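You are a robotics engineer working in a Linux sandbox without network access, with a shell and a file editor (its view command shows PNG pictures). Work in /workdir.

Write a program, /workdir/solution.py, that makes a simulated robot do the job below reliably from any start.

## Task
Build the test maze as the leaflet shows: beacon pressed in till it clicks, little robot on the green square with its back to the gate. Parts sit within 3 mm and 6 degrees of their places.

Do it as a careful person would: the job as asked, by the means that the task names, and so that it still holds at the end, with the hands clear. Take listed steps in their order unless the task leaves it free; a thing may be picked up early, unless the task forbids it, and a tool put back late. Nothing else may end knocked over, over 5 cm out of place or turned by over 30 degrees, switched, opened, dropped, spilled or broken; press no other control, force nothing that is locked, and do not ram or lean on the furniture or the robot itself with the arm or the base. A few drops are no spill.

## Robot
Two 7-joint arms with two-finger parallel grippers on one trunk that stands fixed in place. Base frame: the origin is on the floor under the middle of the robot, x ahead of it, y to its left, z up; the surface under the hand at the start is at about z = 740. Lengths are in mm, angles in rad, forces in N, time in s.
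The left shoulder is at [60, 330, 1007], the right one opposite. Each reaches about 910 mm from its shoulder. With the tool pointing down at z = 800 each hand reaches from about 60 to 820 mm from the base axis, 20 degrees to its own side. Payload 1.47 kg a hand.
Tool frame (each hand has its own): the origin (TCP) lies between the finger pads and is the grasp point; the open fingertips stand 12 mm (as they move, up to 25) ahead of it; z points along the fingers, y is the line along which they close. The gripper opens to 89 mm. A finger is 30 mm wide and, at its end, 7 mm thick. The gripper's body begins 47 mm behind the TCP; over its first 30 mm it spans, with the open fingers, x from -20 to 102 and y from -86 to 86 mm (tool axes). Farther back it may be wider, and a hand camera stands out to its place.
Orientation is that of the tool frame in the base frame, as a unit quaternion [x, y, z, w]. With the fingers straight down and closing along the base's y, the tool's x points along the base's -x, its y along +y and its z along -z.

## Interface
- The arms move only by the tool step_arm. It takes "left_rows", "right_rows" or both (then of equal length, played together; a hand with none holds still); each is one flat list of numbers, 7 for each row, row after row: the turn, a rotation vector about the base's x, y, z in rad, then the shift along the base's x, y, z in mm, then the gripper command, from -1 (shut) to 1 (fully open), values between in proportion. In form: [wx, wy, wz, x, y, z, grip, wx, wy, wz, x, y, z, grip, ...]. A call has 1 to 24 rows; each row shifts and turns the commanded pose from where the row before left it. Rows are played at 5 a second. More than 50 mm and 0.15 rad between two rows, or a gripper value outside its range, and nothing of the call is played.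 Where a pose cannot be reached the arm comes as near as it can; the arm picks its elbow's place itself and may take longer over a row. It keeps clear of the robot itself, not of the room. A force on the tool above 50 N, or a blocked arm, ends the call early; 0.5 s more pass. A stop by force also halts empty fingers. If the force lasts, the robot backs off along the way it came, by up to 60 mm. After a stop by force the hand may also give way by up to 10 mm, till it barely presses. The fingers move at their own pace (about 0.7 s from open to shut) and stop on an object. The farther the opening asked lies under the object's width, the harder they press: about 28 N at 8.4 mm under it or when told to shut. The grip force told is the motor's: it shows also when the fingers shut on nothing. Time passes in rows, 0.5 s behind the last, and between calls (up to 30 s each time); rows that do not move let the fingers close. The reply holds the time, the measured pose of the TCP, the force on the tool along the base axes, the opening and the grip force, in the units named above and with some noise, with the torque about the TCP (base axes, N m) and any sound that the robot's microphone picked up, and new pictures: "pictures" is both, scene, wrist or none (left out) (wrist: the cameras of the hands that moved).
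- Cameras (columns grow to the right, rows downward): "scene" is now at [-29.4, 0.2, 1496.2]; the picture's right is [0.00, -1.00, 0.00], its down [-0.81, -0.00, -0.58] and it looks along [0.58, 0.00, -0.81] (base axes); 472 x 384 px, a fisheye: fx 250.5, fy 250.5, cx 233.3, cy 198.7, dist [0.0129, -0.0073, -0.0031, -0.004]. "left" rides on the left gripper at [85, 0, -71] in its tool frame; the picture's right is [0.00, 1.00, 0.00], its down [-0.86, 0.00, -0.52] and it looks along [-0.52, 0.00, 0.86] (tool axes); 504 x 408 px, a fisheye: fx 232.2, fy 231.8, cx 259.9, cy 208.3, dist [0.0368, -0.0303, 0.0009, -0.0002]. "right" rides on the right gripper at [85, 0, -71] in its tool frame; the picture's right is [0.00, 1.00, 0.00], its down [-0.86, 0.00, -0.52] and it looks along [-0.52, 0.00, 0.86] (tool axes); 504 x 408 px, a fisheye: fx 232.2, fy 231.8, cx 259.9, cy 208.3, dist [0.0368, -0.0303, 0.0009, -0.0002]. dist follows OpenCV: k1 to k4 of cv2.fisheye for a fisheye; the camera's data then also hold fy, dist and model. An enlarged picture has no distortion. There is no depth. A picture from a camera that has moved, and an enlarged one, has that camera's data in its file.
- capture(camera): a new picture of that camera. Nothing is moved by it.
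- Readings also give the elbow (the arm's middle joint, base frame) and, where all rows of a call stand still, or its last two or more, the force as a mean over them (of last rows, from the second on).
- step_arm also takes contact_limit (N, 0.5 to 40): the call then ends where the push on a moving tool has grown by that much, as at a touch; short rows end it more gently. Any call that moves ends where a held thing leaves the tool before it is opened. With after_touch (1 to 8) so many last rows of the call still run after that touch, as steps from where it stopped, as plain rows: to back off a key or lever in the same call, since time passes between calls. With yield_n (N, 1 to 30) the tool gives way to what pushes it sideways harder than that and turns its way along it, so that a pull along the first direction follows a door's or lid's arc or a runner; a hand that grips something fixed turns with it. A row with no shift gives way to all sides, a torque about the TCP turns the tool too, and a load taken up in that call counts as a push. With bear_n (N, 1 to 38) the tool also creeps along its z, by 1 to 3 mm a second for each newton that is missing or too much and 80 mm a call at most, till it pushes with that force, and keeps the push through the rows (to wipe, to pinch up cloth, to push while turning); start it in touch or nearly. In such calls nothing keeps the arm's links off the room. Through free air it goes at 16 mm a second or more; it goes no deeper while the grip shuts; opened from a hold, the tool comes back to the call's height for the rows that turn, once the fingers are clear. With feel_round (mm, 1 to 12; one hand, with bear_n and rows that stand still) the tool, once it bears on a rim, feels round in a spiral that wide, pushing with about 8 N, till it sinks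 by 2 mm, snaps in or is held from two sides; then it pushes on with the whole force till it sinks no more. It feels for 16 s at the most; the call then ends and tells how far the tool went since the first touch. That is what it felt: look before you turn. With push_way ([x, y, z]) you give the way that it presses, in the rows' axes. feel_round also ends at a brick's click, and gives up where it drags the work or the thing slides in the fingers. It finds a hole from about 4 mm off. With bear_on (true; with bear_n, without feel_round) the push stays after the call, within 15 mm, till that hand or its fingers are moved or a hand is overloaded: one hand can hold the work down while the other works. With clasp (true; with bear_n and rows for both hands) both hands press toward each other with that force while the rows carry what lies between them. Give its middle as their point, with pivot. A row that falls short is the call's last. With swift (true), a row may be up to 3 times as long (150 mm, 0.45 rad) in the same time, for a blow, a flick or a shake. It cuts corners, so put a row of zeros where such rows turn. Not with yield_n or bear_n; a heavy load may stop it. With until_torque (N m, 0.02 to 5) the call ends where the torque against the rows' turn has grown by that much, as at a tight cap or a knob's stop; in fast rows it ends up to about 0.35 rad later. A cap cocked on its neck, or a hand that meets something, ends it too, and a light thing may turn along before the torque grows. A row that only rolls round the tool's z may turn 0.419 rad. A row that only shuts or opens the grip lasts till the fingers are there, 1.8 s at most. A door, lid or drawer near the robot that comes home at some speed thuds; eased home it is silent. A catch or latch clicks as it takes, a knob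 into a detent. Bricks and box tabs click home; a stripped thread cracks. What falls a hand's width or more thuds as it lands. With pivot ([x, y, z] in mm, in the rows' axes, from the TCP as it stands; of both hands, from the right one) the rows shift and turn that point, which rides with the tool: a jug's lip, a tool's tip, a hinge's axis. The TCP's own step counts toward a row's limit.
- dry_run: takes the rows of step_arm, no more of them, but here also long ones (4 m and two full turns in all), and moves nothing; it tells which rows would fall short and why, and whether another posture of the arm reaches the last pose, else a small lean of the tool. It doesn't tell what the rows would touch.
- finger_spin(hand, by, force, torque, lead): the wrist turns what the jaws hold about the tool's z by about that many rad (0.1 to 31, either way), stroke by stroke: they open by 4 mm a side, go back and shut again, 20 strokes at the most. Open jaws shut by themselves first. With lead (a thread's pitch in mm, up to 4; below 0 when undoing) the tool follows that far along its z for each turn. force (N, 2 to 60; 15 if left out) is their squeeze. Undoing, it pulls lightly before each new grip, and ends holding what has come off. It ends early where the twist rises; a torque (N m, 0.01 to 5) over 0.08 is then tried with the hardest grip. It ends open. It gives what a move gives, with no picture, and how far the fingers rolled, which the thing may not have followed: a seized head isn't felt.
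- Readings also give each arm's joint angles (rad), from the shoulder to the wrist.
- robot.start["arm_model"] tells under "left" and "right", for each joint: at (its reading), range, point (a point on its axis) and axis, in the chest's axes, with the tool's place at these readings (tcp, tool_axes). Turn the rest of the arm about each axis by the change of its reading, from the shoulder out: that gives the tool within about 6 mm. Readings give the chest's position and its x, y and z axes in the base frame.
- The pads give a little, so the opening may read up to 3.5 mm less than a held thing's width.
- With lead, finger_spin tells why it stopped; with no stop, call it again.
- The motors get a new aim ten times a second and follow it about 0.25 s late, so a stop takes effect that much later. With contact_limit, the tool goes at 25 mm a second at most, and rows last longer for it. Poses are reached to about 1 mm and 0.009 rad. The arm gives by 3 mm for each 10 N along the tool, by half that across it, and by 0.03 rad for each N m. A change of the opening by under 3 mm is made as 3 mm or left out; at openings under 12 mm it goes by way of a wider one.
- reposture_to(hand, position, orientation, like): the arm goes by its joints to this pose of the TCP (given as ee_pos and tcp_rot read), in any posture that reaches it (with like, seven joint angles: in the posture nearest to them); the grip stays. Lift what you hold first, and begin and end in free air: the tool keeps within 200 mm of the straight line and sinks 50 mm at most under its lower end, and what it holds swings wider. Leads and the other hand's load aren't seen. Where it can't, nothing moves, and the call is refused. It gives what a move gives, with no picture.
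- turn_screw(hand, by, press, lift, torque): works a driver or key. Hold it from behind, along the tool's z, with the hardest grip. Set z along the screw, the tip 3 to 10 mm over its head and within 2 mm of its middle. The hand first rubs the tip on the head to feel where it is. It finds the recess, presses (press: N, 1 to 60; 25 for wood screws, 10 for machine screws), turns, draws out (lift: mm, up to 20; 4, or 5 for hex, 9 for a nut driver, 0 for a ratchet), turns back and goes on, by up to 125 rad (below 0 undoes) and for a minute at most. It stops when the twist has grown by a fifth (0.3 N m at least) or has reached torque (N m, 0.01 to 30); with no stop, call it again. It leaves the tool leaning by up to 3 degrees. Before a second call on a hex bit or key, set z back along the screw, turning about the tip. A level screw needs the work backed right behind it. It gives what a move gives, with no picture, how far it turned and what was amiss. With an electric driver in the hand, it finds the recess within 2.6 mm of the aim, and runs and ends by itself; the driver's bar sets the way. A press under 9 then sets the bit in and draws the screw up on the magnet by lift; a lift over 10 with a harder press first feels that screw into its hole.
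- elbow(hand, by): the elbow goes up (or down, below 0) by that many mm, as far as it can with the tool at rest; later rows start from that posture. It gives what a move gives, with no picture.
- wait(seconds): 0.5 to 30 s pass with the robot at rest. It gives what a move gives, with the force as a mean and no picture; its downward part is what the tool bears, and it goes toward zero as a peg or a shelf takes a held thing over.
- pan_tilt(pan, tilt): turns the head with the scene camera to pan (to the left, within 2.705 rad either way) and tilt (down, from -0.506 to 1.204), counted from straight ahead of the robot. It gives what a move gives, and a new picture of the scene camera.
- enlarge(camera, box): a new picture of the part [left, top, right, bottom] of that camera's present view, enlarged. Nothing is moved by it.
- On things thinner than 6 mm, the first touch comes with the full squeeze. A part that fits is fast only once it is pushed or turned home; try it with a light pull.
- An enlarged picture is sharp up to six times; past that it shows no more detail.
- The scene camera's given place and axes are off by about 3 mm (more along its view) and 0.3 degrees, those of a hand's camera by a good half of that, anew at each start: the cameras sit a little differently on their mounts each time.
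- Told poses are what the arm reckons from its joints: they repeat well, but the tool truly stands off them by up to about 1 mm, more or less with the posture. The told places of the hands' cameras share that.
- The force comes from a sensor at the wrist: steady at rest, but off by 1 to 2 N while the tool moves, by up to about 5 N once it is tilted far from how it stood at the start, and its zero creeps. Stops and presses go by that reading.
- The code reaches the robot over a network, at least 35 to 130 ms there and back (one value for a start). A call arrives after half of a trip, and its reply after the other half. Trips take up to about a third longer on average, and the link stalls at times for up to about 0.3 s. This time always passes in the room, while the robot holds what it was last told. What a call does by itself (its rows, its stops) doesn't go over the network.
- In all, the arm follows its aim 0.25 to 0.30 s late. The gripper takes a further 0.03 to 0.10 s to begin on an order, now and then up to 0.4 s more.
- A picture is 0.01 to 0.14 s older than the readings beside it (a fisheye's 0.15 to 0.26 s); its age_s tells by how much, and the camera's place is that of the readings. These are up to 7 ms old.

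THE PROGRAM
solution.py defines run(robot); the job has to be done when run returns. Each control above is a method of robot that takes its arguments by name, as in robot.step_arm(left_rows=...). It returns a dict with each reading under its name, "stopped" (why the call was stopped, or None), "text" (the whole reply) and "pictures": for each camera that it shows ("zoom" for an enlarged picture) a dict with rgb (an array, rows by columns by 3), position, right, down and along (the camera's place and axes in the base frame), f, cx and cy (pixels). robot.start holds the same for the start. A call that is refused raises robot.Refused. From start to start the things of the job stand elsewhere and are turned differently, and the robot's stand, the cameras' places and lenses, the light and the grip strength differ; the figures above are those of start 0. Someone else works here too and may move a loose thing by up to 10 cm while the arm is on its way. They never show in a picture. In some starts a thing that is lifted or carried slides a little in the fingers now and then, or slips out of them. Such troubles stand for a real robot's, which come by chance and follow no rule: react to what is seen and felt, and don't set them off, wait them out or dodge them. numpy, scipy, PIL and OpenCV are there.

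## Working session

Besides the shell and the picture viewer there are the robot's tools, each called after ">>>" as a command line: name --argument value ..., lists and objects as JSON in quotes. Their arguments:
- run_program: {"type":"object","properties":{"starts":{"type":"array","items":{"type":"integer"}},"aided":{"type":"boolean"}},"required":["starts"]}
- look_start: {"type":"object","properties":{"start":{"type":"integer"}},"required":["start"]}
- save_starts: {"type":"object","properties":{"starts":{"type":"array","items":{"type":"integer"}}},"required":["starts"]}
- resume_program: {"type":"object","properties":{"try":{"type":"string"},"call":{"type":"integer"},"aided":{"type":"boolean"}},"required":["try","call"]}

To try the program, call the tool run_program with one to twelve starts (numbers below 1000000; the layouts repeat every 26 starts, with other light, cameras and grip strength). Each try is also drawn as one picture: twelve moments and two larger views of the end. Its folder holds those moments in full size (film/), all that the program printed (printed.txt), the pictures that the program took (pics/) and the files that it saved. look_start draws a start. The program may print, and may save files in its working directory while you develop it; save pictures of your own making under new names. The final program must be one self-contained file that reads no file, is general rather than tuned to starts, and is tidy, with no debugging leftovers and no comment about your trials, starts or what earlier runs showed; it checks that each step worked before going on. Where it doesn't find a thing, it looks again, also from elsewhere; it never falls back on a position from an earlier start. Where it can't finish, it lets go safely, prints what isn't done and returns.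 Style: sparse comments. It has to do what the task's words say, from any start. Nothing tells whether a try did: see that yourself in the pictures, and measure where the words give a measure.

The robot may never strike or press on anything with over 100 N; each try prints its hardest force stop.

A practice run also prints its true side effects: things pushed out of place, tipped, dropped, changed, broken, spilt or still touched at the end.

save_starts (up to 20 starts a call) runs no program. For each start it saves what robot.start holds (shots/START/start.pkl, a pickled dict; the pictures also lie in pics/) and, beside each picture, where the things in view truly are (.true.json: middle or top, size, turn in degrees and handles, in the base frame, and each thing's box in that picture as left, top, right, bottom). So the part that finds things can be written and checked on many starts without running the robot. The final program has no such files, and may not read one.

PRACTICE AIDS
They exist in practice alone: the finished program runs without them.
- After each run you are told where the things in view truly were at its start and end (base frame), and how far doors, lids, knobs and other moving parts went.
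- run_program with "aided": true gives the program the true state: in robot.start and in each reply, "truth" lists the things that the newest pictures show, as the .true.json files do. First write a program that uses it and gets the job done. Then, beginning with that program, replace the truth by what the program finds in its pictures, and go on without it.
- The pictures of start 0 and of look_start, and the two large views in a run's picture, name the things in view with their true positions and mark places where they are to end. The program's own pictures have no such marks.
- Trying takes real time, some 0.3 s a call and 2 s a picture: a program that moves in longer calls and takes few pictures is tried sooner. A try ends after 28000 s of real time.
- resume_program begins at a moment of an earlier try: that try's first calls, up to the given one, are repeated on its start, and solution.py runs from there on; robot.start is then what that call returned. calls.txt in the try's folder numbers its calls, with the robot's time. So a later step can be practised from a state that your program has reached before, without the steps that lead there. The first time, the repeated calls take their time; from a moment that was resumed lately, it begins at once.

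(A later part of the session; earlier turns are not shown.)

```bash
cd /workdir && cat src/60_plan.py
```

```text
# ---------------------------------------------------------------- choosing grasps and places

WALL_FACES = [(frame((0, 0, 18)), 10, (33, 18), 0), (frame((0, 0, 18)) @ turn(X, 90), 36, (33, 5), 0.3),
              (frame((0, 0, 19)) @ turn(Z, 90), 74, (2, 16), 0.8)]
# Where the pads can take each part: a frame whose y is the closing line, the width, the half sizes, a cost.
FACES = {
    'post': [(frame((0, 0, 18)) @ turn(Z, a), 16, (8, 18), 0) for a in (0, 90)],
    'wall': WALL_FACES,
    'gate': WALL_FACES,
    'beacon': [(frame((0, 0, 23.5)) @ turn(Z, a), 24, (1, 23), 0) for a in range(0, 180, 15)]
    + [(frame((0, 0, 26.2)) @ turn(X, 90), 72, (2, 2), 3)],
    'robot': [(frame((-6.7, 0, 37)), 24, (14, 14), 0), (frame((-6.7, 0, 31)) @ turn(Z, 90), 30, (11, 20), 0.2)],
}
LYING = {'post': [turn(Y, 90)], 'wall': [turn(X, 90), turn(X, -90)], 'gate': [turn(X, 90), turn(X, -90)],
         'beacon': [turn(Y, 90)], 'robot': []}
TRUNK = Thing('trunk', np.eye(4), plain_shape(((-200, 110), span(200), (0, 1560)), PLAIN, 500))
GOOD_MOVE, EXTRA_MOVE, CLEAR_HEIGHT = 7.0, 3.0, 105.0
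# How far each finger may stand off a part, what that costs, and the least room that it must leave.
OPEN_GAPS = ((8, 0, 1), (5, 0.4, 1), (3, 1.5, 1))
RELEASE_GAPS = ((5, 0, 1), (3, 0.3, 1), (1.3, 0.8, 0))


class Batch:
    """Arrays of equal length that are filtered together."""

    def __init__(self, **arrays):
        self.__dict__.update(arrays)

    def __getitem__(self, index):
        return Batch(**{name: array[index] for name, array in vars(self).items()})

    def __len__(self):
        return len(self.cost)

    def feasible(self):
        return self[np.isfinite(self.cost)]

    def thinned(self, count):
        """A sample that favours the cheap ones."""
        return self[np.argsort(self.cost - 3 * np.log(RNG.random(len(self))) * RNG.random(len(self)))[:count]]

    def best_of(self, groups):
        order = np.argsort(self.cost)
        return self[order[np.sort(np.unique(groups[order], return_index=True)[1])]]

    @staticmethod
    def joined(batches):
        return Batch(**{name: np.concatenate([getattr(b, name) for b in batches]) for name in vars(batches[0])})


def unless(fine, cost):
    return np.where(fine, cost, np.inf)


def way_up(tools):
    """The steepest direction in the plane of the pads."""
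    return unit(Z - tools[..., 2:3, 1] * tools[..., :3, 1])


def face_grasps(kind, pose, index):
    """Tool poses that take a part by one pair of faces, with a cost for how weakly they hold it."""
    local, width, halves, penalty = FACES[kind][index]
    face = pose @ local
    grid = combinations(*(np.linspace(-h, h, max(2, round(h / 1.3) + 1)) for h in halves))
    heights = (2, 3.5, 5.5, 8, 11, 14, 18, 22, 26, 30, 35, 40, 46)
    batches = []
    for sign, tilt in itertools.product((1, -1), range(-35, 76, 5)):
        up = way_up(face)
        across = np.cross(up, sign * face[:3, 1])
        R = np.array([across, sign * face[:3, 1], -up]).T @ spin(1, np.radians(tilt))
        points = grid @ face[:3, [0, 2]].T
        low = ((apply(pose, SHAPES[kind].corners) - face[:3, 3]) @ up).min() + 15 * abs(R[:, 0] @ up)
        reach = np.ceil((abs(points @ across).max() + 8) / 4) * 4
        tips = combinations(np.arange(-reach, reach + 1, 4), heights) @ [across, up] + low * up
        x, z = ((points @ R[:, k]) - (tips @ R[:, k])[:, None] for k in (0, 2))
        depth = np.minimum(15 - abs(x), np.minimum(-z, 34 + z))
        keep = depth.max(1) > 3.5
        tips, depth = tips[keep], depth[keep]
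        shares = (depth > 0) / (depth > 0).sum(1, keepdims=True)
        middles = shares @ points
        spread = np.sqrt(np.maximum(shares @ (points ** 2).sum(1) - (middles ** 2).sum(1), 0))
        cost = (penalty + 1.5 * ramp(depth.max(1), 13, 3) ** 2 + 2 * ramp(spread, 9, 2) ** 2 + 0.04 * norm(middles)
                + 0.5 * (tilt / 60) ** 2 + 3 * face[2, 1] ** 2)
        batches.append(Batch(tool=frame(face[:3, 3] + tips - fingertip(width) * R[:, 2], R), cost=cost,
                             width=np.full(len(cost), width), family=np.full(len(cost), 1000 * index + 200 * sign + tilt)))
    return Batch.joined(batches)


class Trouble(Exception):
    """A step didn't work; the job goes on from what can be seen."""


class Move:
    """One hand takes a part with a grasp (the tool's pose in the part's frame) and sets it down at a target."""

    def __init__(self, kind, hand, grasp, width, target, cost):
        self.kind, self.hand, self.grasp, self.width, self.target, self.cost = kind, hand, grasp, width, target, cost
        self.goal = None


class Planner:
    def __init__(self, arms, scene, parked):
        self.arms, self.scene = arms, scene
        self.idle = {}
        for hand, other in zip(HANDS, HANDS[::-1]):
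            centres, radii = arms[other].spheres(parked[other])
            extents = [[span(0.8 * r, c) for c in centre] for centre, r in zip(centres, radii)]
            extents.append([span(h, c) for c, h in zip(arms[other].tool(parked[other])[:3, 3] + 70 * Z, (95, 105, 95))])
            self.idle[hand] = Thing('arm', np.eye(4), Shape([block(*extents[0], PLAIN)], extents, 100))

    def arm_clearance(self, hand, joints, others):
        centres, radii = self.arms[hand].spheres(joints)
        gaps = np.minimum(distance(centres, others + [TRUNK, self.idle[hand]]), centres[..., 2] - self.scene.table)
        return (gaps - radii).min(-1)

    def reach(self, hand, tools, others):
        """A posture for each tool pose, and its cost."""
        if not len(tools):
            return np.zeros((0, 7)), np.zeros(0)
        joints, cost = self.arms[hand].postures(tools)
        gaps = self.arm_clearance(hand, joints, others)
        return joints, unless(gaps > 5, 0.6 * cost + 2 * ramp(gaps, 35, 5) ** 2)

    def table_cost(self, tools, width):
        boxes, halves = hand_boxes(width)
        gaps = bottoms(tools[:, None] @ boxes, halves) - self.scene.table
        pads, body = gaps[:, :4].min(1), gaps[:, 4:].min(1)
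        return unless((pads > 1) & (body > 3), 0.3 * ramp(pads, 5, 1) + 2 * ramp(body, 12, 3) ** 2)

    def room(self, tools, width, others, gaps):
        """For each tool pose the best gap to leave beside the part, and the cost of the room there and above."""
        best, cost, todo = np.zeros(len(tools)), np.full(len(tools), np.inf), np.arange(len(tools))
        for gap, penalty, least in gaps:
            todo = todo[cost[todo] > penalty]
            boxes, halves = hand_boxes(width, gap)
            free = clearance(tools[todo, None] @ boxes, halves, others, 8.0, 110 * way_up(tools[todo]))
            trial = unless(free > least, penalty + 5 * ramp(free, 8, 0) ** 2)
            better = trial < cost[todo]
            best[todo[better]], cost[todo[better]] = gap, trial[better]
            todo = todo[free > gaps[-1][0] - gap - 1]
        return best, cost

    def picks(self, part, others):
        """The grasps that can take a part where it is, each with its cost for either hand."""
        faces, batches = FACES[part.kind], []
        usable = [i for i, face in enumerate(faces) if abs((part.pose @ face[0])[2, 1]) < 0.75]
        for index in usable:
            width, batch = faces[index][1], face_grasps(part.kind, part.pose, index)
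            batch.cost += self.table_cost(batch.tool, width)
            batch = batch.feasible().thinned(5000 // len(usable))
            boxes, halves = hand_boxes(width + 3)
            palm = boxes_of((span(16), span(width / 2), (-60, fingertip(width) - 42)))
            fits = clearance(batch.tool[:, None] @ np.vstack([boxes, palm[0]]), np.vstack([halves, palm[1]]), [part], 2.0)
            batch = batch[fits > 1]
            batch.cost += self.room(batch.tool, width, others, OPEN_GAPS)[1]
            batches.append(batch.feasible())
        picks = Batch.joined(batches)
        for missed in part.misses:
            picks.cost += 3 * (norm(difference(picks.tool, missed)[1]) < 0.4) if len(picks) else 0
        picks.cost += 4 * (part_clearance(part.kind, shifted(part.pose, 6 * Z)[None], others, sweep=80 * Z) < -2.5)
        picks.grasp = inverse(part.pose) @ picks.tool
        leaders = picks.best_of(picks.family)
        order = np.argsort(leaders.family)
        leader = order[np.searchsorted(leaders.family[order], picks.family)]
        picks.ease = np.stack([self.reach(hand, leaders.tool, others)[1][leader] for hand in HANDS], 1)
        return picks[np.isfinite(picks.ease).any(1)]

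    def moves(self, kind, picks, targets, others, final):
        """The best move to each target that has one, cheapest first."""
        i, t = np.nonzero(targets[:, 2, :3] @ picks.grasp[:, :3, 2].T < -0.22)[::-1]
        pairs = Batch(pick=i, target=t, cost=picks.cost[i] + picks.ease[i].min(1)).thinned(60000)
        tools, widths = targets[pairs.target] @ picks.grasp[pairs.pick], picks.width[pairs.pick]
        pairs.cost += 0.5 * (np.arccos(-tools[:, 2, 2].clip(-1, 1)) / 1.05) ** 2 + 3 * tools[:, 2, 1] ** 2
        if final:
            pairs.cost += unless(widths < 31, 2 * ramp(tools[:, 2, 0], 0.3, 0.9))
        for width in np.unique(widths):
            pairs.cost[widths == width] += self.table_cost(tools[widths == width], width)
        pairs = pairs.feasible().thinned(5000)
        tools, widths = targets[pairs.target] @ picks.grasp[pairs.pick], picks.width[pairs.pick]
        for width in np.unique(widths):
            pairs.cost[widths == width] += self.room(tools[widths == width], width, others, RELEASE_GAPS)[1]
        pairs = pairs.feasible()
        pairs = pairs.best_of(picks.family[pairs.pick] * len(targets) + pairs.target)[:1200]
        options = []
        for k in range(len(HANDS)):
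            option = pairs[np.isfinite(picks.ease[pairs.pick, k])]
            ease = picks.ease[option.pick]
            option.cost += ease[:, k] - ease.min(1)
            option.cost += self.reach(HANDS[k], targets[option.target] @ picks.grasp[option.pick], others)[1]
            option.hand = np.full(len(option), k)
            options.append(option.feasible())
        best = Batch.joined(options)
        best = best.best_of(best.target)
        return [Move(kind, HANDS[k], picks.grasp[i], picks.width[i], targets[t], cost)
                for k, i, t, cost in zip(best.hand, best.pick, best.target, best.cost)]

    def spots(self, kind, rests, others):
        """Resting poses in open places on the table."""
        grid = combinations(np.arange(350, 720, 25), np.arange(-450, 451, 25), [self.scene.table + 8])
        free = distance(grid, others)
        cost = unless(free > 48, 3 * ramp(free, 120, 48) ** 2 + norm((grid[:, :2] - (420, 0)) * (1, 0.6)) / 200)
        chosen = []
        while np.isfinite(cost).any() and len(chosen) < 6:
            chosen.append(grid[cost.argmin()])
            cost[norm(grid - chosen[-1]) < 130] = np.inf
        poses = [frame(spot) @ turn(Z, yaw) @ rest @ frame(-SHAPES[kind].middle)
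                 for spot in chosen for rest in rests for yaw in np.arange(0, 360, 30) + RNG.uniform(0, 30)]
        return np.array([shifted(pose, (self.scene.table - lowest(kind, pose)) * Z) for pose in poses]).reshape(-1, 4, 4)

    def set_asides(self, kind, picks, others, upright):
        rests = LYING[kind] if not upright else [np.eye(4)] * (kind != 'beacon')
        return self.moves(kind, picks, self.spots(kind, rests, others), others, False)

    def route(self, part, place, others, stops=2):
        """The cheapest series of moves found that brings a part to its place, and its cost."""
        kind, picks = part.kind, self.picks(part, others)
        targets = twins(kind, place)[::15 if kind == 'beacon' else 1]
        best = self.moves(kind, picks, targets, others, True)[:1]
        cost = best[0].cost if best else np.inf
        for upright, further in ((True, 0), (False, 0), (False, 1))[:3 if stops > 1 else stops]:
            if cost < GOOD_MOVE or (further and cost < 3 * GOOD_MOVE):
                break
            found = 0
            for move in self.set_asides(kind, picks, others, upright)[:12]:
                if move.cost + EXTRA_MOVE + 1 > cost or found > 1:
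                    break
                rest, rest_cost = self.route(Thing(kind, move.target), place, others, further)
                found += bool(rest)
                if move.cost + EXTRA_MOVE + rest_cost < cost:
                    best, cost = [move] + rest, move.cost + EXTRA_MOVE + rest_cost
        return best, cost

    def hover(self, hand, tool, width, load=None):
        """A pose and posture above a tool pose, with the hand and its load clear of all that is low."""
        boxes, halves = hand_boxes(width)
        low = bottoms(tool @ boxes, halves).min()
        if load:
            low = min(low, lowest(load.kind, tool @ inverse(load.grasp)))
        up, arm = way_up(tool), self.arms[hand]
        above = shifted(tool, up * max(40, self.scene.table + CLEAR_HEIGHT - low) / up[2])
        joints, cost = arm.postures(np.array([tool, above]))
        followed, fine = arm.follow(joints[:1], above[None])
        if not np.isfinite(cost[0]) or not (fine[0] or np.isfinite(cost[1])):
            raise Trouble('a pose is out of reach')
        return above, followed[0] if fine[0] else joints[1]

    def passable(self, hand, starts, ends, body, others):
        """The room round the arm and a body in the tool's frame along straight joint motions; the tool's track."""
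        shares = np.linspace(0, 1, 25)[:, None]
        joints = starts[:, None] * (1 - shares) + ends[:, None] * shares
        tools = self.arms[hand].tool(joints)
        boxes = tools.reshape(-1, 1, 4, 4) @ body[0]
        gaps = np.minimum(clearance(boxes, body[1], others + [TRUNK, self.idle[hand]], 20.0),
                          bottoms(boxes, body[1]).min(1) - self.scene.table - 60).reshape(len(starts), -1)
        gaps = np.minimum(gaps, self.arm_clearance(hand, joints, others))
        return gaps, tools[..., :3, 3]

    def path(self, hand, start, end, body, others, direct=True):
        """Postures to pass through on the way from one to another."""
        arm = self.arms[hand]
        vias = (start + end) / 2 + RNG.standard_normal((400, 7)) * RNG.uniform(0.05, 0.7, (400, 1))
        vias = vias[np.argsort(norm(vias - start) + norm(vias - end))]
        vias = np.vstack([(start + end) / 2, vias[arm.margin(vias) > 0.2]])[0 if direct else 1:]
        for some in np.split(vias, [1, 20, 80, 200]):
            legs = [self.passable(hand, np.tile(q, (len(some), 1)), some, body, others) for q in (start, end)]
            fine = np.ones(len(some), bool)
            for gaps, points in legs:
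                fine &= (gaps >= np.minimum(18, gaps[:, :1] - 1 + 0.1 * norm(points - points[:, :1]))).all(1)
            if fine.any():
                via = some[fine.argmax()]
                stops = [start, end] if np.allclose(via, (start + end) / 2) else [start, via, end]
                return [q for a, b in zip(stops, stops[1:]) for q in self.pieces(arm, a, b)]
        raise Trouble('the arm has no free way')

    def pieces(self, arm, start, end):
        """A joint motion cut up so that the tool keeps near a straight line in each piece."""
        shares = np.linspace(0, 1, 13)[:, None]
        points = arm.tool(start + shares * (end - start))[:, :3, 3]
        off = points - (points[0] + shares * (points[-1] - points[0]))
        if norm(off).max() < 130 and points[:, 2].min() > points[[0, -1], 2].min() - 30:
            return [end]
        return self.pieces(arm, start, (start + end) / 2) + self.pieces(arm, (start + end) / 2, end)
```

```bash
cd /workdir && cat src/70_job.py; cat dev/debug.py dev/wrap.py dev/mk.sh
```

```text
# ---------------------------------------------------------------- the job

WALLS = [((0, 1), (1, 1)), ((2, 0), (2, 1)), ((2, 1), (2, 2)), ((1, 2), (2, 2)), ((1, 2), (1, 3)), ((2, 3), (2, 4))]
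# How far each part goes down into the board or between its posts.
ENTRY = {'post': PEG, 'beacon': PEG, 'wall': HEIGHT, 'gate': HEIGHT, 'robot': 0.0}


def steps_of(walls):
    """The leaflet's steps: the kind of part, and its places in the board's frame from left to right."""
    slots = sorted((slot(*link) for link in walls), key=lambda pose: -pose[1, 3])
    return [('post', [frame(node(*n)) for n in sorted(HOLES, key=lambda n: n[1])]), ('beacon', [frame(SOCKET)]),
            ('wall', slots[:3]), ('wall', slots[3:]), ('robot', [frame(START + 0.7 * X)]), ('gate', [slot(*GATEWAY)])]


class Job:
    def __init__(self, robot):
        self.rig, self.Refused = Rig(robot), robot.Refused
        self.parked = {hand: arm.postures(pointing_down((230, 480 * arm.side, 1120), 90 * arm.side)[None])[0][0]
                       for hand, arm in self.rig.arms.items()}
        self.scene = self.planner = self.load = None
        self.calibrated = set()
        self.steps = steps_of(WALLS)

    # ------------------------------------------------------------ moving

    def body(self, hand):
        """The hand and its load as boxes in the tool's frame."""
        boxes, halves = hand_boxes(self.rig.width(hand))
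        if self.load and self.load.hand == hand:
            shape = SHAPES[self.load.kind]
            return np.vstack([boxes, inverse(self.load.grasp) @ shape.boxes]), np.vstack([halves, shape.halves])
        return boxes, halves

    def is_parked(self, hand):
        return norm(difference(self.rig.tool(hand), self.rig.arms[hand].tool(self.parked[hand]))[0]) < 20

    def travel(self, hand, joints):
        """Brings an arm to a posture through free air, with the other arm out of the way."""
        for other in HANDS:
            if other != hand and not self.is_parked(other):
                self.go(other, self.parked[other])
        self.go(hand, joints)

    def go(self, hand, joints):
        for attempt in range(4):
            try:
                start = self.rig.joints(hand)
                for posture in self.planner.path(hand, start, joints, self.body(hand), self.scene.things(), not attempt):
                    self.rig.reposture(hand, posture)
                    self.check_load()
                return
            except self.Refused as refusal:
                log('refused', refusal)
        raise Trouble('the arm refuses the way')

    def settle(self, hand, pose, tolerance=0.4, **options):
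        """Moves straight to a pose, and corrects by the readings."""
        for _ in range(4):
            stopped = self.rig.glide(hand, pose, rest=2, **options)
            self.check_load()
            shift, twist = difference(pose, self.rig.tool(hand))
            if stopped:
                raise Trouble('the hand met something')
            if norm(shift) + 40 * norm(twist) < tolerance:
                break
        log('  settle', _, shift, np.degrees(twist))
        if norm(shift) + 40 * norm(twist) > 4:
            raise Trouble('the hand fell short')

    def rise(self, hand, pace=12.0):
        """Lifts the hand, along its pads, until it and its load are above all that is low."""
        tool, (boxes, halves) = self.rig.tool(hand), self.body(hand)
        lack, up = self.scene.table + CLEAR_HEIGHT - bottoms(tool @ boxes, halves).min(), way_up(tool)
        if lack > 3:
            stopped = self.rig.step(hand, up * lack / up[2], pace=pace, rest=1)
            self.check_load()
            if stopped or (self.rig.tool(hand) - tool)[2, 3] < lack - 20:
                raise Trouble('the hand could not rise')

    def check_load(self):
        if self.load and self.rig.width(self.load.hand) < self.load.width - 6:
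            kind, self.load = self.load.kind, None
            raise Trouble(f'the {kind} slipped out')

    # ------------------------------------------------------------ looking

    def tiled(self, camera, xs, ys, level):
        tiles = [self.rig.look(camera, combinations(x, y, (level - 10, level + 30)))
                 for x in zip(xs, xs[1:]) for y in zip(ys, ys[1:])]
        return mosaic(tiles, level, (xs[0], xs[-1]), (min(ys), max(ys)), 0.85)

    def overview(self):
        """The whole table from the head, with both arms aside."""
        self.rig.aim_head(0.0, 0.8)
        view = self.tiled('scene', (270, 560, 960), np.linspace(-640, 640, 5), 750)
        self.rig.gains['scene'] *= balance(view)
        return view

    def overlook(self, hand, eye, xs):
        """One side of the table from a hand's camera at about this place."""
        arm, table = self.rig.arms[hand], self.scene.table
        options = combinations((0, -30, -60, -100, -150), (0, -40), (0, 15, 22, 30, 38))
        tools = turn(Y, -options[:, 2]) @ pointing_down((0, 0, 0), 90 * arm.side)
        tools[:, :3, 3] = eye + options[:, :2] @ [X, Z] - (tools @ self.rig.mounts[hand])[:, :3, 3]
        joints, cost = self.planner.reach(hand, tools, self.scene.things())
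        self.travel(hand, joints[(cost + options @ (-1 / 100, -1 / 170, 1 / 35)).argmin()])
        self.rig.grip(hand, FULL_OPEN)
        if hand not in self.calibrated and self.rig.calibrate(hand):
            self.calibrated.add(hand)
        view = self.tiled(hand, xs, arm.side * np.array((-40, 170, 380, 620)), table + 10)
        view.mark(self.scene.fixtures + view.hand)
        self.rig.gains[hand] *= balance(view)
        view.known[:] = 0
        return view

    def board_in(self, views, others=(), spread=(3, 3, 2, 0.3, 0.3, 0.4), search=2.5):
        """Where some views have the board."""
        board = self.scene.board
        others = [part for part in self.scene.parts] + list(others)
        matcher = Matcher(views[:1], board.middle, board.shape.radius, 1.0).choose(board.shape, 400, board.pose, others)
        pose = matcher.climb(board.shape, board.pose, (search, search, search / 2, 0, 0, 0.2), 5, 120)
        pose, share = refine(board.shape, pose, views, others, board.pose, spread)
        log('  board', (pose - board.pose)[:3, 3], np.degrees(difference(pose, board.pose)[1]), '%.2f' % share)
        if share < 0.45:
            raise Trouble('the board does not show well')
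        return pose

    def find_board(self):
        for hand in HANDS:
            self.rig.reposture(hand, self.parked[hand])
        view = self.overview()
        grid = combinations(range(470, 780, 7), range(-231, 232, 7), [740 + SLAB], range(-12, 13, 3))
        board = locate('board', [view], frame(grid[:, :3]) @ turn(Z, grid[:, 3]), (3, 3, 0.1, 0.02, 0.02, 1))
        if board is None:
            raise Trouble('the board is not to be seen')
        self.scene = Scene(board)
        self.scene.find_edges(view)
        self.scene.find_fixtures([view])
        self.planner = Planner(self.rig.arms, self.scene, self.parked)
        return view

    def survey(self, overview=None):
        """Finds the fixtures and all loose parts afresh, from the head and from both hands."""
        scene, views, boards = self.scene, [], []
        x, y, _ = scene.board.pose[:3, 3]
        for hand in HANDS:
            side = y / 2 + 160 * self.rig.arms[hand].side
            for eye, xs in (((x + 100, side, 440), (400, 680, 960)), ((440, side, 400), (260, 600))):
                views.append(self.overlook(hand, eye + scene.table * Z, xs))
                boards.append(self.board_in(views[-1:], search=5))
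        if overview is None:
            self.travel(HANDS[-1], self.parked[HANDS[-1]])
            overview = self.overview()
        scene.move_board(levelled(np.mean(boards[::2], 0)))
        scene.table = scene.board.pose[2, 3] - SLAB
        views, boards = [overview] + views, [self.board_in([overview], spread=(5, 5, 6, 0.5, 0.5, 0.5), search=5)] + boards
        for view, board in zip(views, boards):
            view.pose = scene.board.pose @ inverse(board) @ view.pose
            view.known[:] = 0
        scene.parts = [part for part in scene.parts if part.goal is not None]
        scene.find_fixtures([views[0], views[1], views[3]])
        scene.discover(views)
        scene.trim()
        keep('survey', views, scene)
        log('survey', scene.board.pose[:3, 3], [(str(p), round(float(lean(p.pose))), round(p.quality, 2), round(p.score)) for p in scene.parts])

    def inspect(self, hand, point, radius):
        view = self.rig.look(hand, around(point, radius, 40))
        self.scene.update(view, self.held())
        keep('inspect', [view], self.scene, self.held())

    def held(self):
        if not self.load:
            return []
        return [Thing(self.load.kind, self.rig.tool(self.load.hand) @ inverse(self.load.grasp))]

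    def measure_load(self, view):
        """Corrects the grasp by how the part shows between the fingers."""
        move, part, tool = self.load, self.held()[0], self.rig.tool(self.load.hand)
        view.known[:] = 0
        view.mark(self.scene.things(), 1.0)
        matcher = Matcher([view], part.middle, part.shape.radius + 20, 0.4)
        fits = []
        for reach in (1.5, 4, 8):
            pose = part.pose
            for spread in (reach, 1):
                matcher.choose(part.shape, 250, pose)
                pose = matcher.climb(part.shape, pose, (spread, 0.3, spread, 0, 2 * spread, 0), 6, 200, tool[:3, :3])
            pose, share = refine(part.shape, pose, [view], [], pose, (1.5, 0.7, 1.5, 0.7, 2, 0.7), tool[:3, :3], reach=1.0)
            score, most = matcher.choose(part.shape, 300, pose).rate(pose[None])
            fits.append((share + score[0] / most[0], pose))
            shift, twist = difference(pose, part.pose)
            log('  load', reach, shift @ tool[:3, :3], np.degrees(twist @ tool[:3, :3]), '%.2f %.2f' % (share, score[0] / most[0]))
            if share > 0.75:
                break
        quality, pose = max(fits, key=lambda fit: fit[0])
        keep('load', [view], None, [Thing(part.kind, pose)])
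        if quality < 0.6:
            raise Trouble(f'the {part.kind} does not show well in the hand')
        move.grasp = inverse(pose) @ tool

    # ------------------------------------------------------------ taking and setting down

    def find_again(self, kind, pose):
        """The loose part of a kind that is at about this pose, if there is one."""
        for part in self.scene.loose(kind):
            off, turned = misfit(kind, part.pose, pose)
            if off < 8 and turned < 9:
                part.pose = nearest_twin(kind, part.pose, pose)
                return part
        return None

    def take(self, part, move):
        """Looks at a part from close by and takes it. Says whether it was where the move has it."""
        rig, hand, planned = self.rig, move.hand, part.pose
        self.travel(hand, self.planner.hover(hand, planned @ move.grasp, FULL_OPEN)[1])
        rig.grip(hand, FULL_OPEN)
        for radius in (110, part.shape.radius + 15):
            self.inspect(hand, part.middle, radius)
            part = self.find_again(move.kind, planned)
            if part is None:
                return False
            log('  seen', (part.pose - planned)[:3, 3], np.degrees(difference(part.pose, planned)[1]), '%.2f' % part.quality)
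            tool = part.pose @ move.grasp
            (gap,), (cost,) = self.planner.room(tool[None], move.width, self.scene.things(part), OPEN_GAPS)
            if not np.isfinite(cost):
                return False
            if radius > 100:
                up, (boxes, halves) = way_up(tool), hand_boxes(move.width)
                top = apply(part.pose, part.shape.corners)[:, 2].max()
                ready = shifted(tool, up * (top + 10 - bottoms(tool @ boxes, halves).min()) / up[2])
                self.settle(hand, shifted(ready, up * ((rig.tool(hand) - ready)[2, 3] / up[2])), 3)
                self.settle(hand, ready, 3, pace=12)
        try:
            rig.openings[hand] = min(move.width + 2 * gap, FULL_OPEN)
            self.settle(hand, shifted(tool, up * ((rig.tool(hand) - tool)[2, 3] / up[2])), 1)
            if rig.glide(hand, tool, pace=3, contact_limit=5):
                log('  touched', (rig.tool(hand) - tool)[:3, 3])
                if (rig.tool(hand) - tool)[2, 3] > 3:
                    raise Trouble(f'the fingers met something at the {part}')
                rig.step(hand, 1.5 * up)
            else:
                self.settle(hand, tool, 1)
            offset = (inverse(tool) @ rig.tool(hand))[:3, 3]
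            rig.grip(hand, max(move.width - 10, 0))
            log('  grip', rig.width(hand), rig.force(hand))
            if not move.width - 5 < rig.width(hand) < move.width + 2:
                raise Trouble(f'the grasp of the {part} failed')
        except Trouble:
            part.misses.append(tool)
            rig.grip(hand, min(move.width + 2 * gap, FULL_OPEN))
            raise
        self.scene.parts.remove(part)
        self.load = move
        move.grasp = move.grasp @ frame(offset * (1, 0, 1))
        self.rise(hand, 6)
        return True

    def aim(self, height):
        """Holds the load at a height over its place on the board, by what the hand's camera shows of both."""
        move = self.load
        for _ in range(4):
            part, place = self.held()[0], self.scene.board.pose @ move.goal
            wide = self.rig.look(move.hand, around(place[:3, 3] + 15 * Z, 130, 20))
            close = self.rig.look(move.hand, around(part.middle, part.shape.radius + 6, part.shape.radius))
            self.measure_load(close)
            board = self.board_in([wide, close], self.held())
            seated = board @ move.goal @ move.grasp
            pose = shifted(seated, height * board[:3, 2])
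            before = self.held()[0].pose
            keep('aim', [wide], None, [Thing('board', board)] + self.held())
            shift, twist = difference(pose @ inverse(move.grasp), before)
            log(' aim', height, shift, np.degrees(twist))
            if norm(shift[:2]) < 0.5 and abs(shift[2]) < 2 and norm(twist) < 0.02:
                break
            self.settle(move.hand, shifted(pose, min(shift[2], 0) * -Z), 1)
            self.settle(move.hand, pose, pace=8)
            if norm(shift) < 1.5 and norm(twist) < 0.03:
                break
        return seated

    def seat(self, seated):
        """Lowers the load into its place. Gives how far it stays short."""
        rig, hand = self.rig, self.load.hand
        for attempt in range(3):
            short = (rig.tool(hand) - seated)[2, 3]
            before = rig.force(hand)
            stopped = rig.step(hand, -(short + 3) * Z, pace=2, contact_limit=6 + 5 * attempt)
            self.check_load()
            short = (rig.tool(hand) - seated)[2, 3]
            log(' seat', attempt, (rig.tool(hand) - seated)[:3, 3], rig.force(hand) - before, bool(stopped), rig.now['text'][-100:] if 'click' in rig.heard else '')
            if short < 1.5:
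                break
        return short

    def let_go(self):
        """Opens the fingers as far as there is room, and rises. Gives the part as it was left."""
        move, part, rig = self.load, self.held()[0], self.rig
        (gap,), _ = self.planner.room(rig.tool(move.hand)[None], move.width, self.scene.things(), RELEASE_GAPS)
        self.load = None
        rig.grip(move.hand, min(move.width + 2 * max(gap, RELEASE_GAPS[-1][0]), FULL_OPEN))
        self.scene.parts.append(part)
        self.rise(move.hand, 8)
        rig.grip(move.hand, FULL_OPEN)
        return part

    def check_place(self, hand, part, goal):
        """Notes a part as placed if the hand's camera shows it there."""
        place = self.scene.board.pose @ goal
        wide = self.rig.look(hand, around(place[:3, 3] + 15 * Z, 130, 20))
        close = self.rig.look(hand, around(part.middle, part.shape.radius + 15, part.shape.radius))
        self.scene.move_board(self.board_in([wide, close]))
        place, others = self.scene.board.pose @ goal, self.scene.things(part)
        close.mark(others + close.hand, 1.0)
        matcher = Matcher([close], part.middle, part.shape.radius + 15, 0.4).choose(part.shape, 250, place, others)
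        pose = matcher.climb(part.shape, place, (0.7, 0.7, 1.5, 1, 1, 1))
        part.pose, share = refine(part.shape, pose, [close], others, place, (1, 1, 2, 2, 2, 3), reach=1.0)
        off, turned = misfit(part.kind, part.pose, place)
        log(' placed', (part.pose - place)[:3, 3], np.degrees(difference(part.pose, place)[1]), '%.2f' % share)
        keep('placed', [close], None, [part])
        if share > 0.5 and off < 2 and turned < 4:
            part.goal, part.pose = goal, place
        else:
            self.scene.update(wide)

    def put(self):
        move, rig, hand = self.load, self.rig, self.load.hand
        self.travel(hand, self.planner.hover(hand, move.target @ move.grasp, move.width, move)[1])
        rig.step(hand, rest=1)
        if move.goal is not None:
            seated = self.aim(ENTRY[move.kind] + 4)
            rig.heard = ''
            self.seat(seated)
            self.check_place(hand, self.let_go(), move.goal)
        else:
            part = self.held()[0]
            self.measure_load(rig.look(hand, around(part.middle, part.shape.radius + 6, part.shape.radius)))
            tool = move.target @ move.grasp
            self.settle(hand, shifted(tool, (rig.tool(hand) - tool)[2, 3] * Z), 3)
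            self.settle(hand, shifted(tool, 6 * Z), 1, pace=10)
            stopped = rig.step(hand, -12 * Z, pace=1, contact_limit=3)
            log(' down', bool(stopped), (rig.tool(hand) - tool)[:3, 3])
            self.check_load()
            part = self.let_go()
            self.inspect(hand, part.middle, 90)

    # ------------------------------------------------------------ the order of work

    def open_places(self, step):
        kind, goals = step
        done = [part.goal for part in self.scene.parts if part.kind == kind and part.goal is not None]
        return [goal for goal in goals if not any(norm((goal - other)[:3, 3]) < 1 for other in done)]

    def choose(self, step):
        """The part to move next for a step, and how."""
        scene, kind = self.scene, step[0]
        goals = self.open_places(step)
        parts = sorted(scene.loose(kind), key=lambda part: -part.middle[1])
        plans = []
        for stops in (0, 2):
            for rank, part in enumerate(parts):
                goal = goals[min(rank, len(goals) - 1)]
                moves, cost = self.planner.route(part, scene.board.pose @ goal, scene.things(part), stops)
                if moves:
                    moves[-1].goal = inverse(scene.board.pose) @ moves[-1].target
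                    plans.append((cost + 3 * (rank >= len(goals)), part, moves))
                    if plans[-1][0] < GOOD_MOVE + stops * EXTRA_MOVE:
                        return min(plans, key=lambda plan: plan[0])[1:]
        if not plans:
            raise Trouble(f'no way was found to bring a {kind}')
        return min(plans, key=lambda plan: plan[0])[1:]

    def build(self):
        self.survey(self.find_board())
        for step in self.steps:
            for _ in range(25):
                if not self.open_places(step):
                    break
                try:
                    part, moves = self.choose(step)
                    log('MOVE', part, [(m.hand, m.width, round(float(m.cost), 1)) for m in moves], self.rig.now['clock'])
                    if self.take(part, moves[0]):
                        self.put()
                except Trouble as trouble:
                    log('TROUBLE', trouble)
                    return


def run(robot):
    job = Job(robot)
    job.build()
    for hand in HANDS:
        job.go(hand, job.parked[hand])


np.set_printoptions(precision=2, suppress=True, linewidth=200)
KEPT = []
def log(*a):
    print(*a)
def keep(name, views, scene=None, extra=()):
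    things = (scene.things() if scene else []) + list(extra)
    KEPT.append(name)
    for j, view in enumerate(views):
        im = np.clip(view.image ** 0.7 * 255, 0, 255).astype(np.uint8)[:, :, ::-1].copy()
        for t in things:
            e = t.shape.edges[outline(t.shape.edges, apply(inverse(t.pose), view.eye[None]))[0]]
            e = e[in_sight(t.shape, t.pose, e[:, :3], view, [o for o in things if o is not t])]
            for u, v in view.project(apply(t.pose, e[:, :3])):
                cv2.circle(im, (int(round(u * 8)), int(round(v * 8))), 6, (0, 255, 0), -1, cv2.LINE_AA, 3)
        cv2.imwrite('k%03d_%s%s.jpg' % (len(KEPT), name, j or ''), im)
    print('   [k%03d %s]' % (len(KEPT), name))


_run = run
def run(robot):
    import pickle, time
    log = []
    class Logged:
        start = robot.start
        Refused = robot.Refused
        def __getattr__(self, name):
            def f(**kw):
                try:
                    r = getattr(robot, name)(**kw)
                except robot.Refused as e:
                    log.append((name, kw, str(e))); raise
                log.append((name, kw, slim(r)))
                return r
            return f
    def slim(r):
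        r = dict(r)
        r['pictures'] = {c: {k: v for k, v in p.items() if k != 'rgb'} for c, p in (r.get('pictures') or {}).items()}
        return r
    log.append(('start', {}, slim(robot.start)))
    t = time.time(); c = time.process_time()
    try:
        _run(Logged())
    finally:
        pickle.dump(log, open('log.pkl', 'wb'))
        print('real %.0f cpu %.0f calls %d clock %.0f' % (time.time() - t, time.process_time() - c, len(log), [l[2] for l in log if isinstance(l[2], dict) and 'clock' in l[2]][-1]['clock']))
#!/bin/sh
cd /workdir && cat src/*.py dev/debug.py $1 dev/wrap.py > solution.py && python3 -m pyflakes solution.py 2>/dev/null | head; python3 -c "import ast;ast.parse(open('/workdir/solution.py').read())"
```

```bash
cd /workdir && cat dev/lib.py dev/plan1.py dev/detect.py dev/mont.py; ls runs | tail -20
```

```text
import glob,sys,json,pickle,time,os
sys.path.insert(0,'/workdir/dev')
exec(''.join(open(f).read() for f in sorted(glob.glob('/workdir/src/*.py'))))
from mont import mont
np.set_printoptions(precision=2,suppress=True,linewidth=170)
def loadpic(f):
    d=json.load(open(f[:-4]+'.json'))
    d={k:(np.array(v) if isinstance(v,list) else v) for k,v in d.items()}
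    d['rgb']=cv2.imread(f)[:,:,::-1].copy()
    return d
def asview(p,gain=(1.12,1,0.95)):
    R=Rotation.from_matrix(np.array([p['right'],p['down'],p['along']]).T).as_matrix()
    return View((p['rgb']/255*np.array(gain)).astype(np.float32),frame(p['position'],R),p['f'],(p['cx'],p['cy']))
def draw(view,things,k=1,gamma=0.8,others=(),col=(0,255,0)):
    im=np.clip(view.image**gamma*255,0,255).astype(np.uint8)[:,:,::-1]
    im=cv2.resize(im,None,fx=k,fy=k,interpolation=cv2.INTER_CUBIC if k>1 else cv2.INTER_AREA).copy()
    for t in things:
        e=t.shape.edges[outline(t.shape.edges,apply(inverse(t.pose),view.eye[None]))[0]]
        e=e[in_sight(t.shape,t.pose,e[:,:3],view,others)]
        for u,v in (view.project(apply(t.pose,e[:,:3]))+0.5)*k-0.5:
            cv2.circle(im,(int(round(u*8)),int(round(v*8))),8 if k>=1.5 else 4,col,-1,cv2.LINE_AA,3)
    return im
def truthpose(t):
    kind={'maze post':'post','maze wall':'wall','green gate':'gate','little robot':'robot'}.get(t['name'],t['name'])
    return kind,np.array(t['centre']),t['yaw'],t['tilt']
class Replay:
    """Plays a logged run back; raises StopIteration-like error at divergence."""
    class Refused(Exception): pass
    class Diverged(BaseException): pass
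    def __init__(s,d,strict=True):
        s.d=d; s.log=pickle.load(open(d+'/log.pkl','rb')); s.i=0; s.strict=strict
        nums=sorted({int(os.path.basename(f).split('_')[0]) for f in glob.glob(d+'/pics/*.png')})
        s.num=dict(zip([i for i,l in enumerate(s.log) if isinstance(l[2],dict) and l[2]['pictures']],nums))
        s.start=s.reply(0)
    def reply(s,i):
        r=s.log[i][2]
        if isinstance(r,str): raise s.Refused(r)
        r=dict(r); r['pictures']={c:dict(p,rgb=cv2.imread(f'{s.d}/pics/{s.num[i]:03d}_{c}.png')[:,:,::-1].copy()) for c,p in r['pictures'].items()}
        return r
    def __getattr__(s,name):
        def f(**kw):
            s.i+=1
            if s.i>=len(s.log) or s.log[s.i][0]!=name: raise s.Diverged(f'call {s.i}: {name}')
            return s.reply(s.i)
        return f
def truth_of(layout):
    out={}
    for f in glob.glob(f'/workdir/shots/{layout}/pics/*.true.json'):
        d=json.load(open(f)); d=d if isinstance(d,list) else d.get('things',d)
        for t in d: out[(t['name'],tuple(t['centre']))]=t
    return list(out.values())
def survey_views(d):
    R=Replay(d); rig=Rig(R); out={'scene':[],'left':[],'right':[]}; done=set()
    while R.i+1<len(R.log):
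        name,kw,_=R.log[R.i+1]
        if name=='enlarge':
            cam=kw['camera']
            if cam in HANDS and cam not in done: rig.calibrate(cam); done.add(cam); continue
            out[cam].append(rig.look(cam,np.zeros((1,3))))
        elif name=='pan_tilt': rig.aim_head(0,0)
        else: rig.call(name,**kw)
    s=int(d.split('start')[1])%26
    ph=[t for t in truth_of(s) if 'holder' in t['name']][0]; c=ph['centre']
    B=frame((c[0]+15,c[1]-300,755) if ph['name']=='post holder' else (c[0],c[1]+300,755))
    return out,B,s
SURVEYS=['/workdir/runs/010_start0']+sorted(glob.glob('/workdir/runs/011_*'))
def stored(s):
    L,B=pickle.load(open(f'/workdir/dev/sv{s}.pkl','rb')); ms=[]
    for im,pose,f,c,valid,hands in L:
        m=View(im.astype(np.float32),pose,f,c,valid.astype(np.float32)); m.hand=[Hand(h,88.8) for h in hands]; ms.append(m)
    return ms,B
PAL=np.array([(200,200,200),(0,0,255),(0,200,0),(0,255,255),(0,128,255),(255,80,0),(30,70,120)],np.float32)
def classes(v):
    e=np.maximum(v.evidence()[...,:DARK],0); return np.clip(e@PAL,0,255).astype(np.uint8)
exec(open('/workdir/dev/lib.py').read())
start=pickle.load(open('/workdir/shots/0/start.pkl','rb'))
arms={h:Arm(h,start) for h in HANDS}
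def pointing_down(position, yaw, tilt=0): return frame(position) @ turn(Z, yaw) @ turn(Y, 180 + tilt)
parked={h:arms[h].postures(pointing_down((230,480*arms[h].side,1120),90*arms[h].side)[None])[0][0] for h in HANDS}
WALLS=[((0,1),(1,1)),((2,0),(2,1)),((2,1),(2,2)),((1,2),(2,2)),((1,2),(1,3)),((2,3),(2,4))]
def load(s):
    th=[Thing(k,p) for k,p in pickle.load(open(f'/workdir/dev/scene{s}.pkl','rb'))]
    sc=Scene(th[0]); sc.fixtures=[t for t in th if t.kind not in PARTS]; sc.parts=[t for t in th if t.kind in PARTS and t.middle[0]<950]
    return sc
def tilt_of(T): return int(round(np.degrees(np.arccos(-T[2,2]))*np.sign(T[2,0]+1e-6)))
if __name__=='__main__':
  for s in map(int,sys.argv[1:]):
    sc=load(s); pl=Planner(arms,sc,parked); B=sc.board.pose
    goals=[('post',frame(node(*n))) for n in sorted(HOLES,key=lambda n:n[1])]+[('beacon',frame(SOCKET))]+[('wall',slot(*l)) for l in WALLS]+[('robot',frame(START)),('gate',slot(*GATEWAY))]
    print('layout',s)
    for kind,g in goals:
        loose=sorted([p for p in sc.parts if p.kind==kind and p.goal is None],key=lambda p:-p.middle[1])
        if not loose: print('  no',kind); continue
        p=loose[0]; t=time.time()
        mv,c=pl.route(p,B@g,sc.things(p))
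        pose=p.pose; d=[]
        for m in mv:
            d.append('%s w%d %d>%d c%.1f'%(m.hand[0],m.width,tilt_of(pose@m.grasp),tilt_of(m.target@m.grasp),m.cost)); pose=m.target
        print('  %-26s lean %3d t %4.1f'%(p,lean(p.pose),time.time()-t),' | '.join(d) or 'NONE',flush=True)
        p.pose=B@g; p.goal=1
exec(open('/workdir/dev/lib.py').read())
for s in map(int,sys.argv[1:]):
    ms,B=stored(s); t=time.time()
    sc=Scene(Thing('board',B)); sc.find_edges(ms[0]); sc.find_fixtures(ms); t1=time.time()-t
    sc.discover(ms)
    print(s,'t %.1f %.1f'%(t1,time.time()-t),sc.limits[1],[(f.kind[:4],*(f.pose[:2,3]-B[:2,3]).round().tolist(),round(float(heading(f.pose)),1)) for f in sc.fixtures[1:]])
    left=list(sc.parts); errs=[]
    for tr in truth_of(s):
        kind,c,yaw,tilt=truthpose(tr)
        if kind not in PARTS: continue
        near=[p for p in left if p.kind==kind and norm(p.middle-c)<15]
        if not near: print('   MISSING',kind,c,yaw,tilt); continue
        p=min(near,key=lambda p:norm(p.middle-c)); left.remove(p)
        e=p.middle-c; dl=lean(p.pose)-tilt
        errs.append(e)
        if norm(e)>3 or abs(dl)>3 or p.quality<.5: print('   off',kind,c,e.round(1),'lean',lean(p.pose).round(1),tilt,'q %.2f s %.2f'%(p.quality,p.share))
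    for p in left: print('   EXTRA',p,lean(p.pose).round(),'q %.2f s %.2f'%(p.quality,p.share))
    pickle.dump([(t.kind,t.pose) for t in sc.things()],open(f'/workdir/dev/scene{s}.pkl','wb'))
    if len(sys.argv)==2:
        cv2.imwrite('/workdir/pics/a.png',draw(ms[0],sc.things()))
        cv2.imwrite('/workdir/pics/b.png',np.hstack([draw(m,sc.things()) for m in ms[1:]]))
import cv2,glob,numpy as np,sys
def mont(fs,cols,out,size=None,label=True):
    ims=[]
    for f in fs:
        im=cv2.imread(f) if isinstance(f,str) else f
        if size:
            k=size/max(im.shape[:2]); im=cv2.resize(im,None,fx=k,fy=k,interpolation=cv2.INTER_AREA if k<1 else cv2.INTER_CUBIC)
        if label and isinstance(f,str): cv2.putText(im,f.split('/')[-1][:-4],(3,14),0,0.45,(0,255,255),1)
        ims.append(im)
    H=max(i.shape[0] for i in ims); W=max(i.shape[1] for i in ims)
    rows=-(-len(ims)//cols)
    m=np.zeros((rows*H,cols*W,3),np.uint8)
    for i,im in enumerate(ims): m[i//cols*H:i//cols*H+im.shape[0], i%cols*W:i%cols*W+im.shape[1]]=im
    cv2.imwrite(out,m)
if __name__=='__main__':
    cols=int(sys.argv[1]); size=int(sys.argv[2]); mont(sys.argv[3:],cols,'/workdir/pics/m.png',size or None)
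008_start3
008_start7
008_start9
009_start0
010_start0
011_start27
011_start28
011_start29
011_start30
011_start31
011_start32
011_start33
011_start34
011_start35
011_start36
011_start37
011_start38
012_start0
013_start0
014_start0
```

View /workdir/start0/pics/000_scene.png

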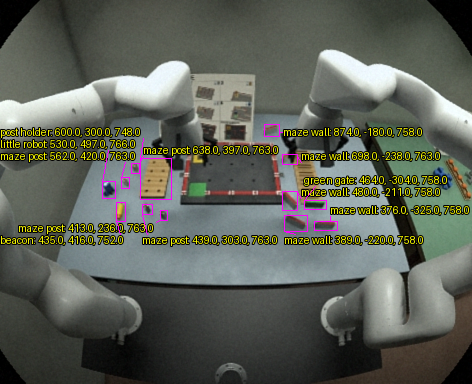

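```bash
cd /workdir && ls runs/007_start0/pics | head -40; cat runs/013_start0/printed.txt | cut -c1-220 | tail -90
```

```text
  seen [2.4  1.1  0.45] [-0.    0.02 -0.36] 0.81
  settle 0 [ 0.2  -0.48  0.3 ] [ 0.06  0.24 -0.36]
  settle 0 [-0.69  0.42 -0.04] [ 0.05 -0.23  0.11]
  grip 16.0 [-0.3  0.5  0. ]
  load 1.5 [ 0.55 -1.6   0.73] [-0.27  0.57  0.02] 0.82 0.17
   [k004 load]
  board [ 3.1   2.31 -0.42] [ 0.08 -0.09  0.05] 0.85
   [k005 aim]
 aim 14.0 [  2.64   0.55 -85.77] [0.46 0.48 0.16]
  settle 0 [-0.68  0.27 -0.22] [0.01 0.02 0.16]
  settle 3 [ 0.92 -0.03 -0.09] [-0.11  0.02 -0.3 ]
  load 1.5 [-0.01  0.02  0.5 ] [-0.07 -0.05  0.09] 0.91 0.38
   [k006 load]
  board [ 3.03  2.51 -0.47] [ 0.03 -0.11  0.04] 0.83
   [k007 aim]
 aim 14.0 [0.87 0.14 0.27] [-0.08 -0.05 -0.23]
  settle 3 [-0.37  0.29 -0.62] [-0.08 -0.05 -0.23]
  settle 3 [-0.17 -1.01 -0.02] [-0.08 -0.05 -0.23]
 seat 0 [-0.46 -0.09 -0.58] [ 0.3 -0.7  0.8] True 
  board [ 2.82  2.34 -0.57] [ 0.11 -0.05  0.03] 0.86
 placed [0.42 0.1  0.74] [-0.13  0.22  0.44] 0.95
   [k008 placed]
MOVE post at [640, 399, 762] [('left', np.int64(16), 0.2)] 110.3
   [k009 inspect]
  seen [0.3  1.54 0.02] [-0.    0.02 -0.1 ] 0.75
  settle 0 [-0.44 -0.03  0.3 ] [0.13 0.12 0.03]
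  settle 0 [ 0.26 -0.02 -0.06] [-0.37 -0.3   0.03]
   [k010 inspect]
  seen [-0.04  0.57 -0.08] [-0.01  0.03  0.12] 0.77
  settle 0 [-0.17 -0.28 -0.3 ] [ 0.12  0.02 -0.32]
  settle 0 [-0.07 -0.08  0.43] [0.12 0.02 0.14]
  grip 16.0 [-0.1  0.4  0.1]
  load 1.5 [-0.59 -1.71  1.26] [-0.29  0.65 -0.21] 0.91 0.24
   [k011 load]
  board [ 0.33 -0.17 -0.36] [-0.02 -0.    0.  ] 0.77
   [k012 aim]
 aim 14.0 [  0.81  -1.55 -85.71] [ 0.27  0.61 -0.21]
  settle 0 [ 0.07 -0.73  0.24] [-0.19  0.16 -0.21]
  settle 3 [-0.33 -0.53  0.43] [0.04 0.04 0.01]
  load 1.5 [-0.01  0.24 -0.61] [ 0.14 -0.19 -0.12] 0.86 0.30
   [k013 load]
  board [ 0.45 -0.28  0.09] [-0.06 -0.11  0.03] 0.75
   [k014 aim]
 aim 14.0 [-0.3  -0.34  0.27] [-0.15 -0.26 -0.08]
 seat 0 [ 1.11 -0.35  9.2 ] [-0.4  0.   0.9] True 
 seat 1 [ 1.11 -0.25  9.2 ] [ 0.4  0.  -0.4] True 
 seat 2 [-0.29 -0.35 -0.6 ] [-4.9  0.9  3.7] False 
  board [ 0.35 -0.18  0.01] [-0.07 -0.07 -0.03] 0.78
 placed [ 0.25 -0.02  0.73] [-0.04  0.05  0.09] 0.96
   [k015 placed]
MOVE post at [442, 304, 762] [('left', np.int64(16), 0.3)] 156.3
   [k016 inspect]
  seen [-0.71 -0.78 -0.03] [ 0.01 -0.    0.17] 0.75
  settle 0 [0.38 0.1  0.  ] [0.01 0.15 0.15]
  settle 0 [-0.52  0.4   0.05] [ 0.04 -0.33 -0.25]
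   [k017 inspect]
  seen [-1.06 -0.7  -0.19] [0.01 0.03 0.27] 0.76
  settle 1 [-0.25  0.38  0.  ] [ 0.08 -0.21  0.01]
  settle 2 [0.35 0.28 0.5 ] [-0.11 -0.   -0.23]
  grip 16.0 [-0.2  0.4  1. ]
  load 1.5 [ 0.37 -1.8   0.51] [-0.02  0.33 -0.13] 0.74 0.29
  load 4 [ 7.78 -1.84  3.7 ] [ 0.32 31.7  -0.29] 0.53 0.27
  load 8 [-0.3  -1.56 11.34] [ 0.47 42.1  -0.29] 0.40 0.27
   [k018 load]
  board [-0.03  0.25 -0.31] [-0.02  0.05  0.07] 0.83
   [k019 aim]
 aim 14.0 [ -0.17  -1.83 -86.94] [-0.2   0.4   0.15]
  settle 0 [-0.03  0.17 -0.04] [ 0.33 -0.17 -0.36]
  settle 1 [ 0.17 -0.03  0.02] [-0.2  -0.17  0.15]
  load 1.5 [-0.03  0.1   0.31] [-0.14 -0.15  0.2 ] 0.87 0.37
   [k020 load]
  board [-0.23  0.29 -0.5 ] [-0.04 -0.04  0.05] 0.83
   [k021 aim]
 aim 14.0 [0.14 0.03 0.08] [-0.05 -0.42  0.31]
 seat 0 [ 0.47 -0.22  0.57] [-0.3  0.3  0.7] True 
  board [-0.23  0.41 -0.65] [-0.06 -0.09  0.06] 0.86
 placed [ 0.19 -0.44  0.89] [ 0.01  0.14 -0.23] 0.92
   [k022 placed]
MOVE post at [745, 240, 760] [('left', np.int64(16), 0.4)] 200.6
   [k023 inspect]
  seen [3.52 0.29 1.98] [-0.03 -0.   -2.18] 0.76
  settle 0 [ 0.77  0.52 -0.3 ] [-0.01 -0.01  0.08]
  settle 0 [-0.32  0.12 -0.18] [-0.01 -0.01  0.08]
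   [k024 inspect]
  seen [3.13 0.38 2.21] [-0.03  0.01 -2.11] 0.80
  settle 2 [-0.01  0.32  0.1 ] [-0.01 -0.    0.15]
  settle 0 [ 0.19  0.12 -0.58] [-0.01 -0.    0.15]
  grip 16.0 [ 0.2  0.6 -0.7]
TROUBLE the post slipped out
real 205 cpu 46 calls 156 clock 238ls: cannot access 'runs/007_start0/pics': No such file or directory
```

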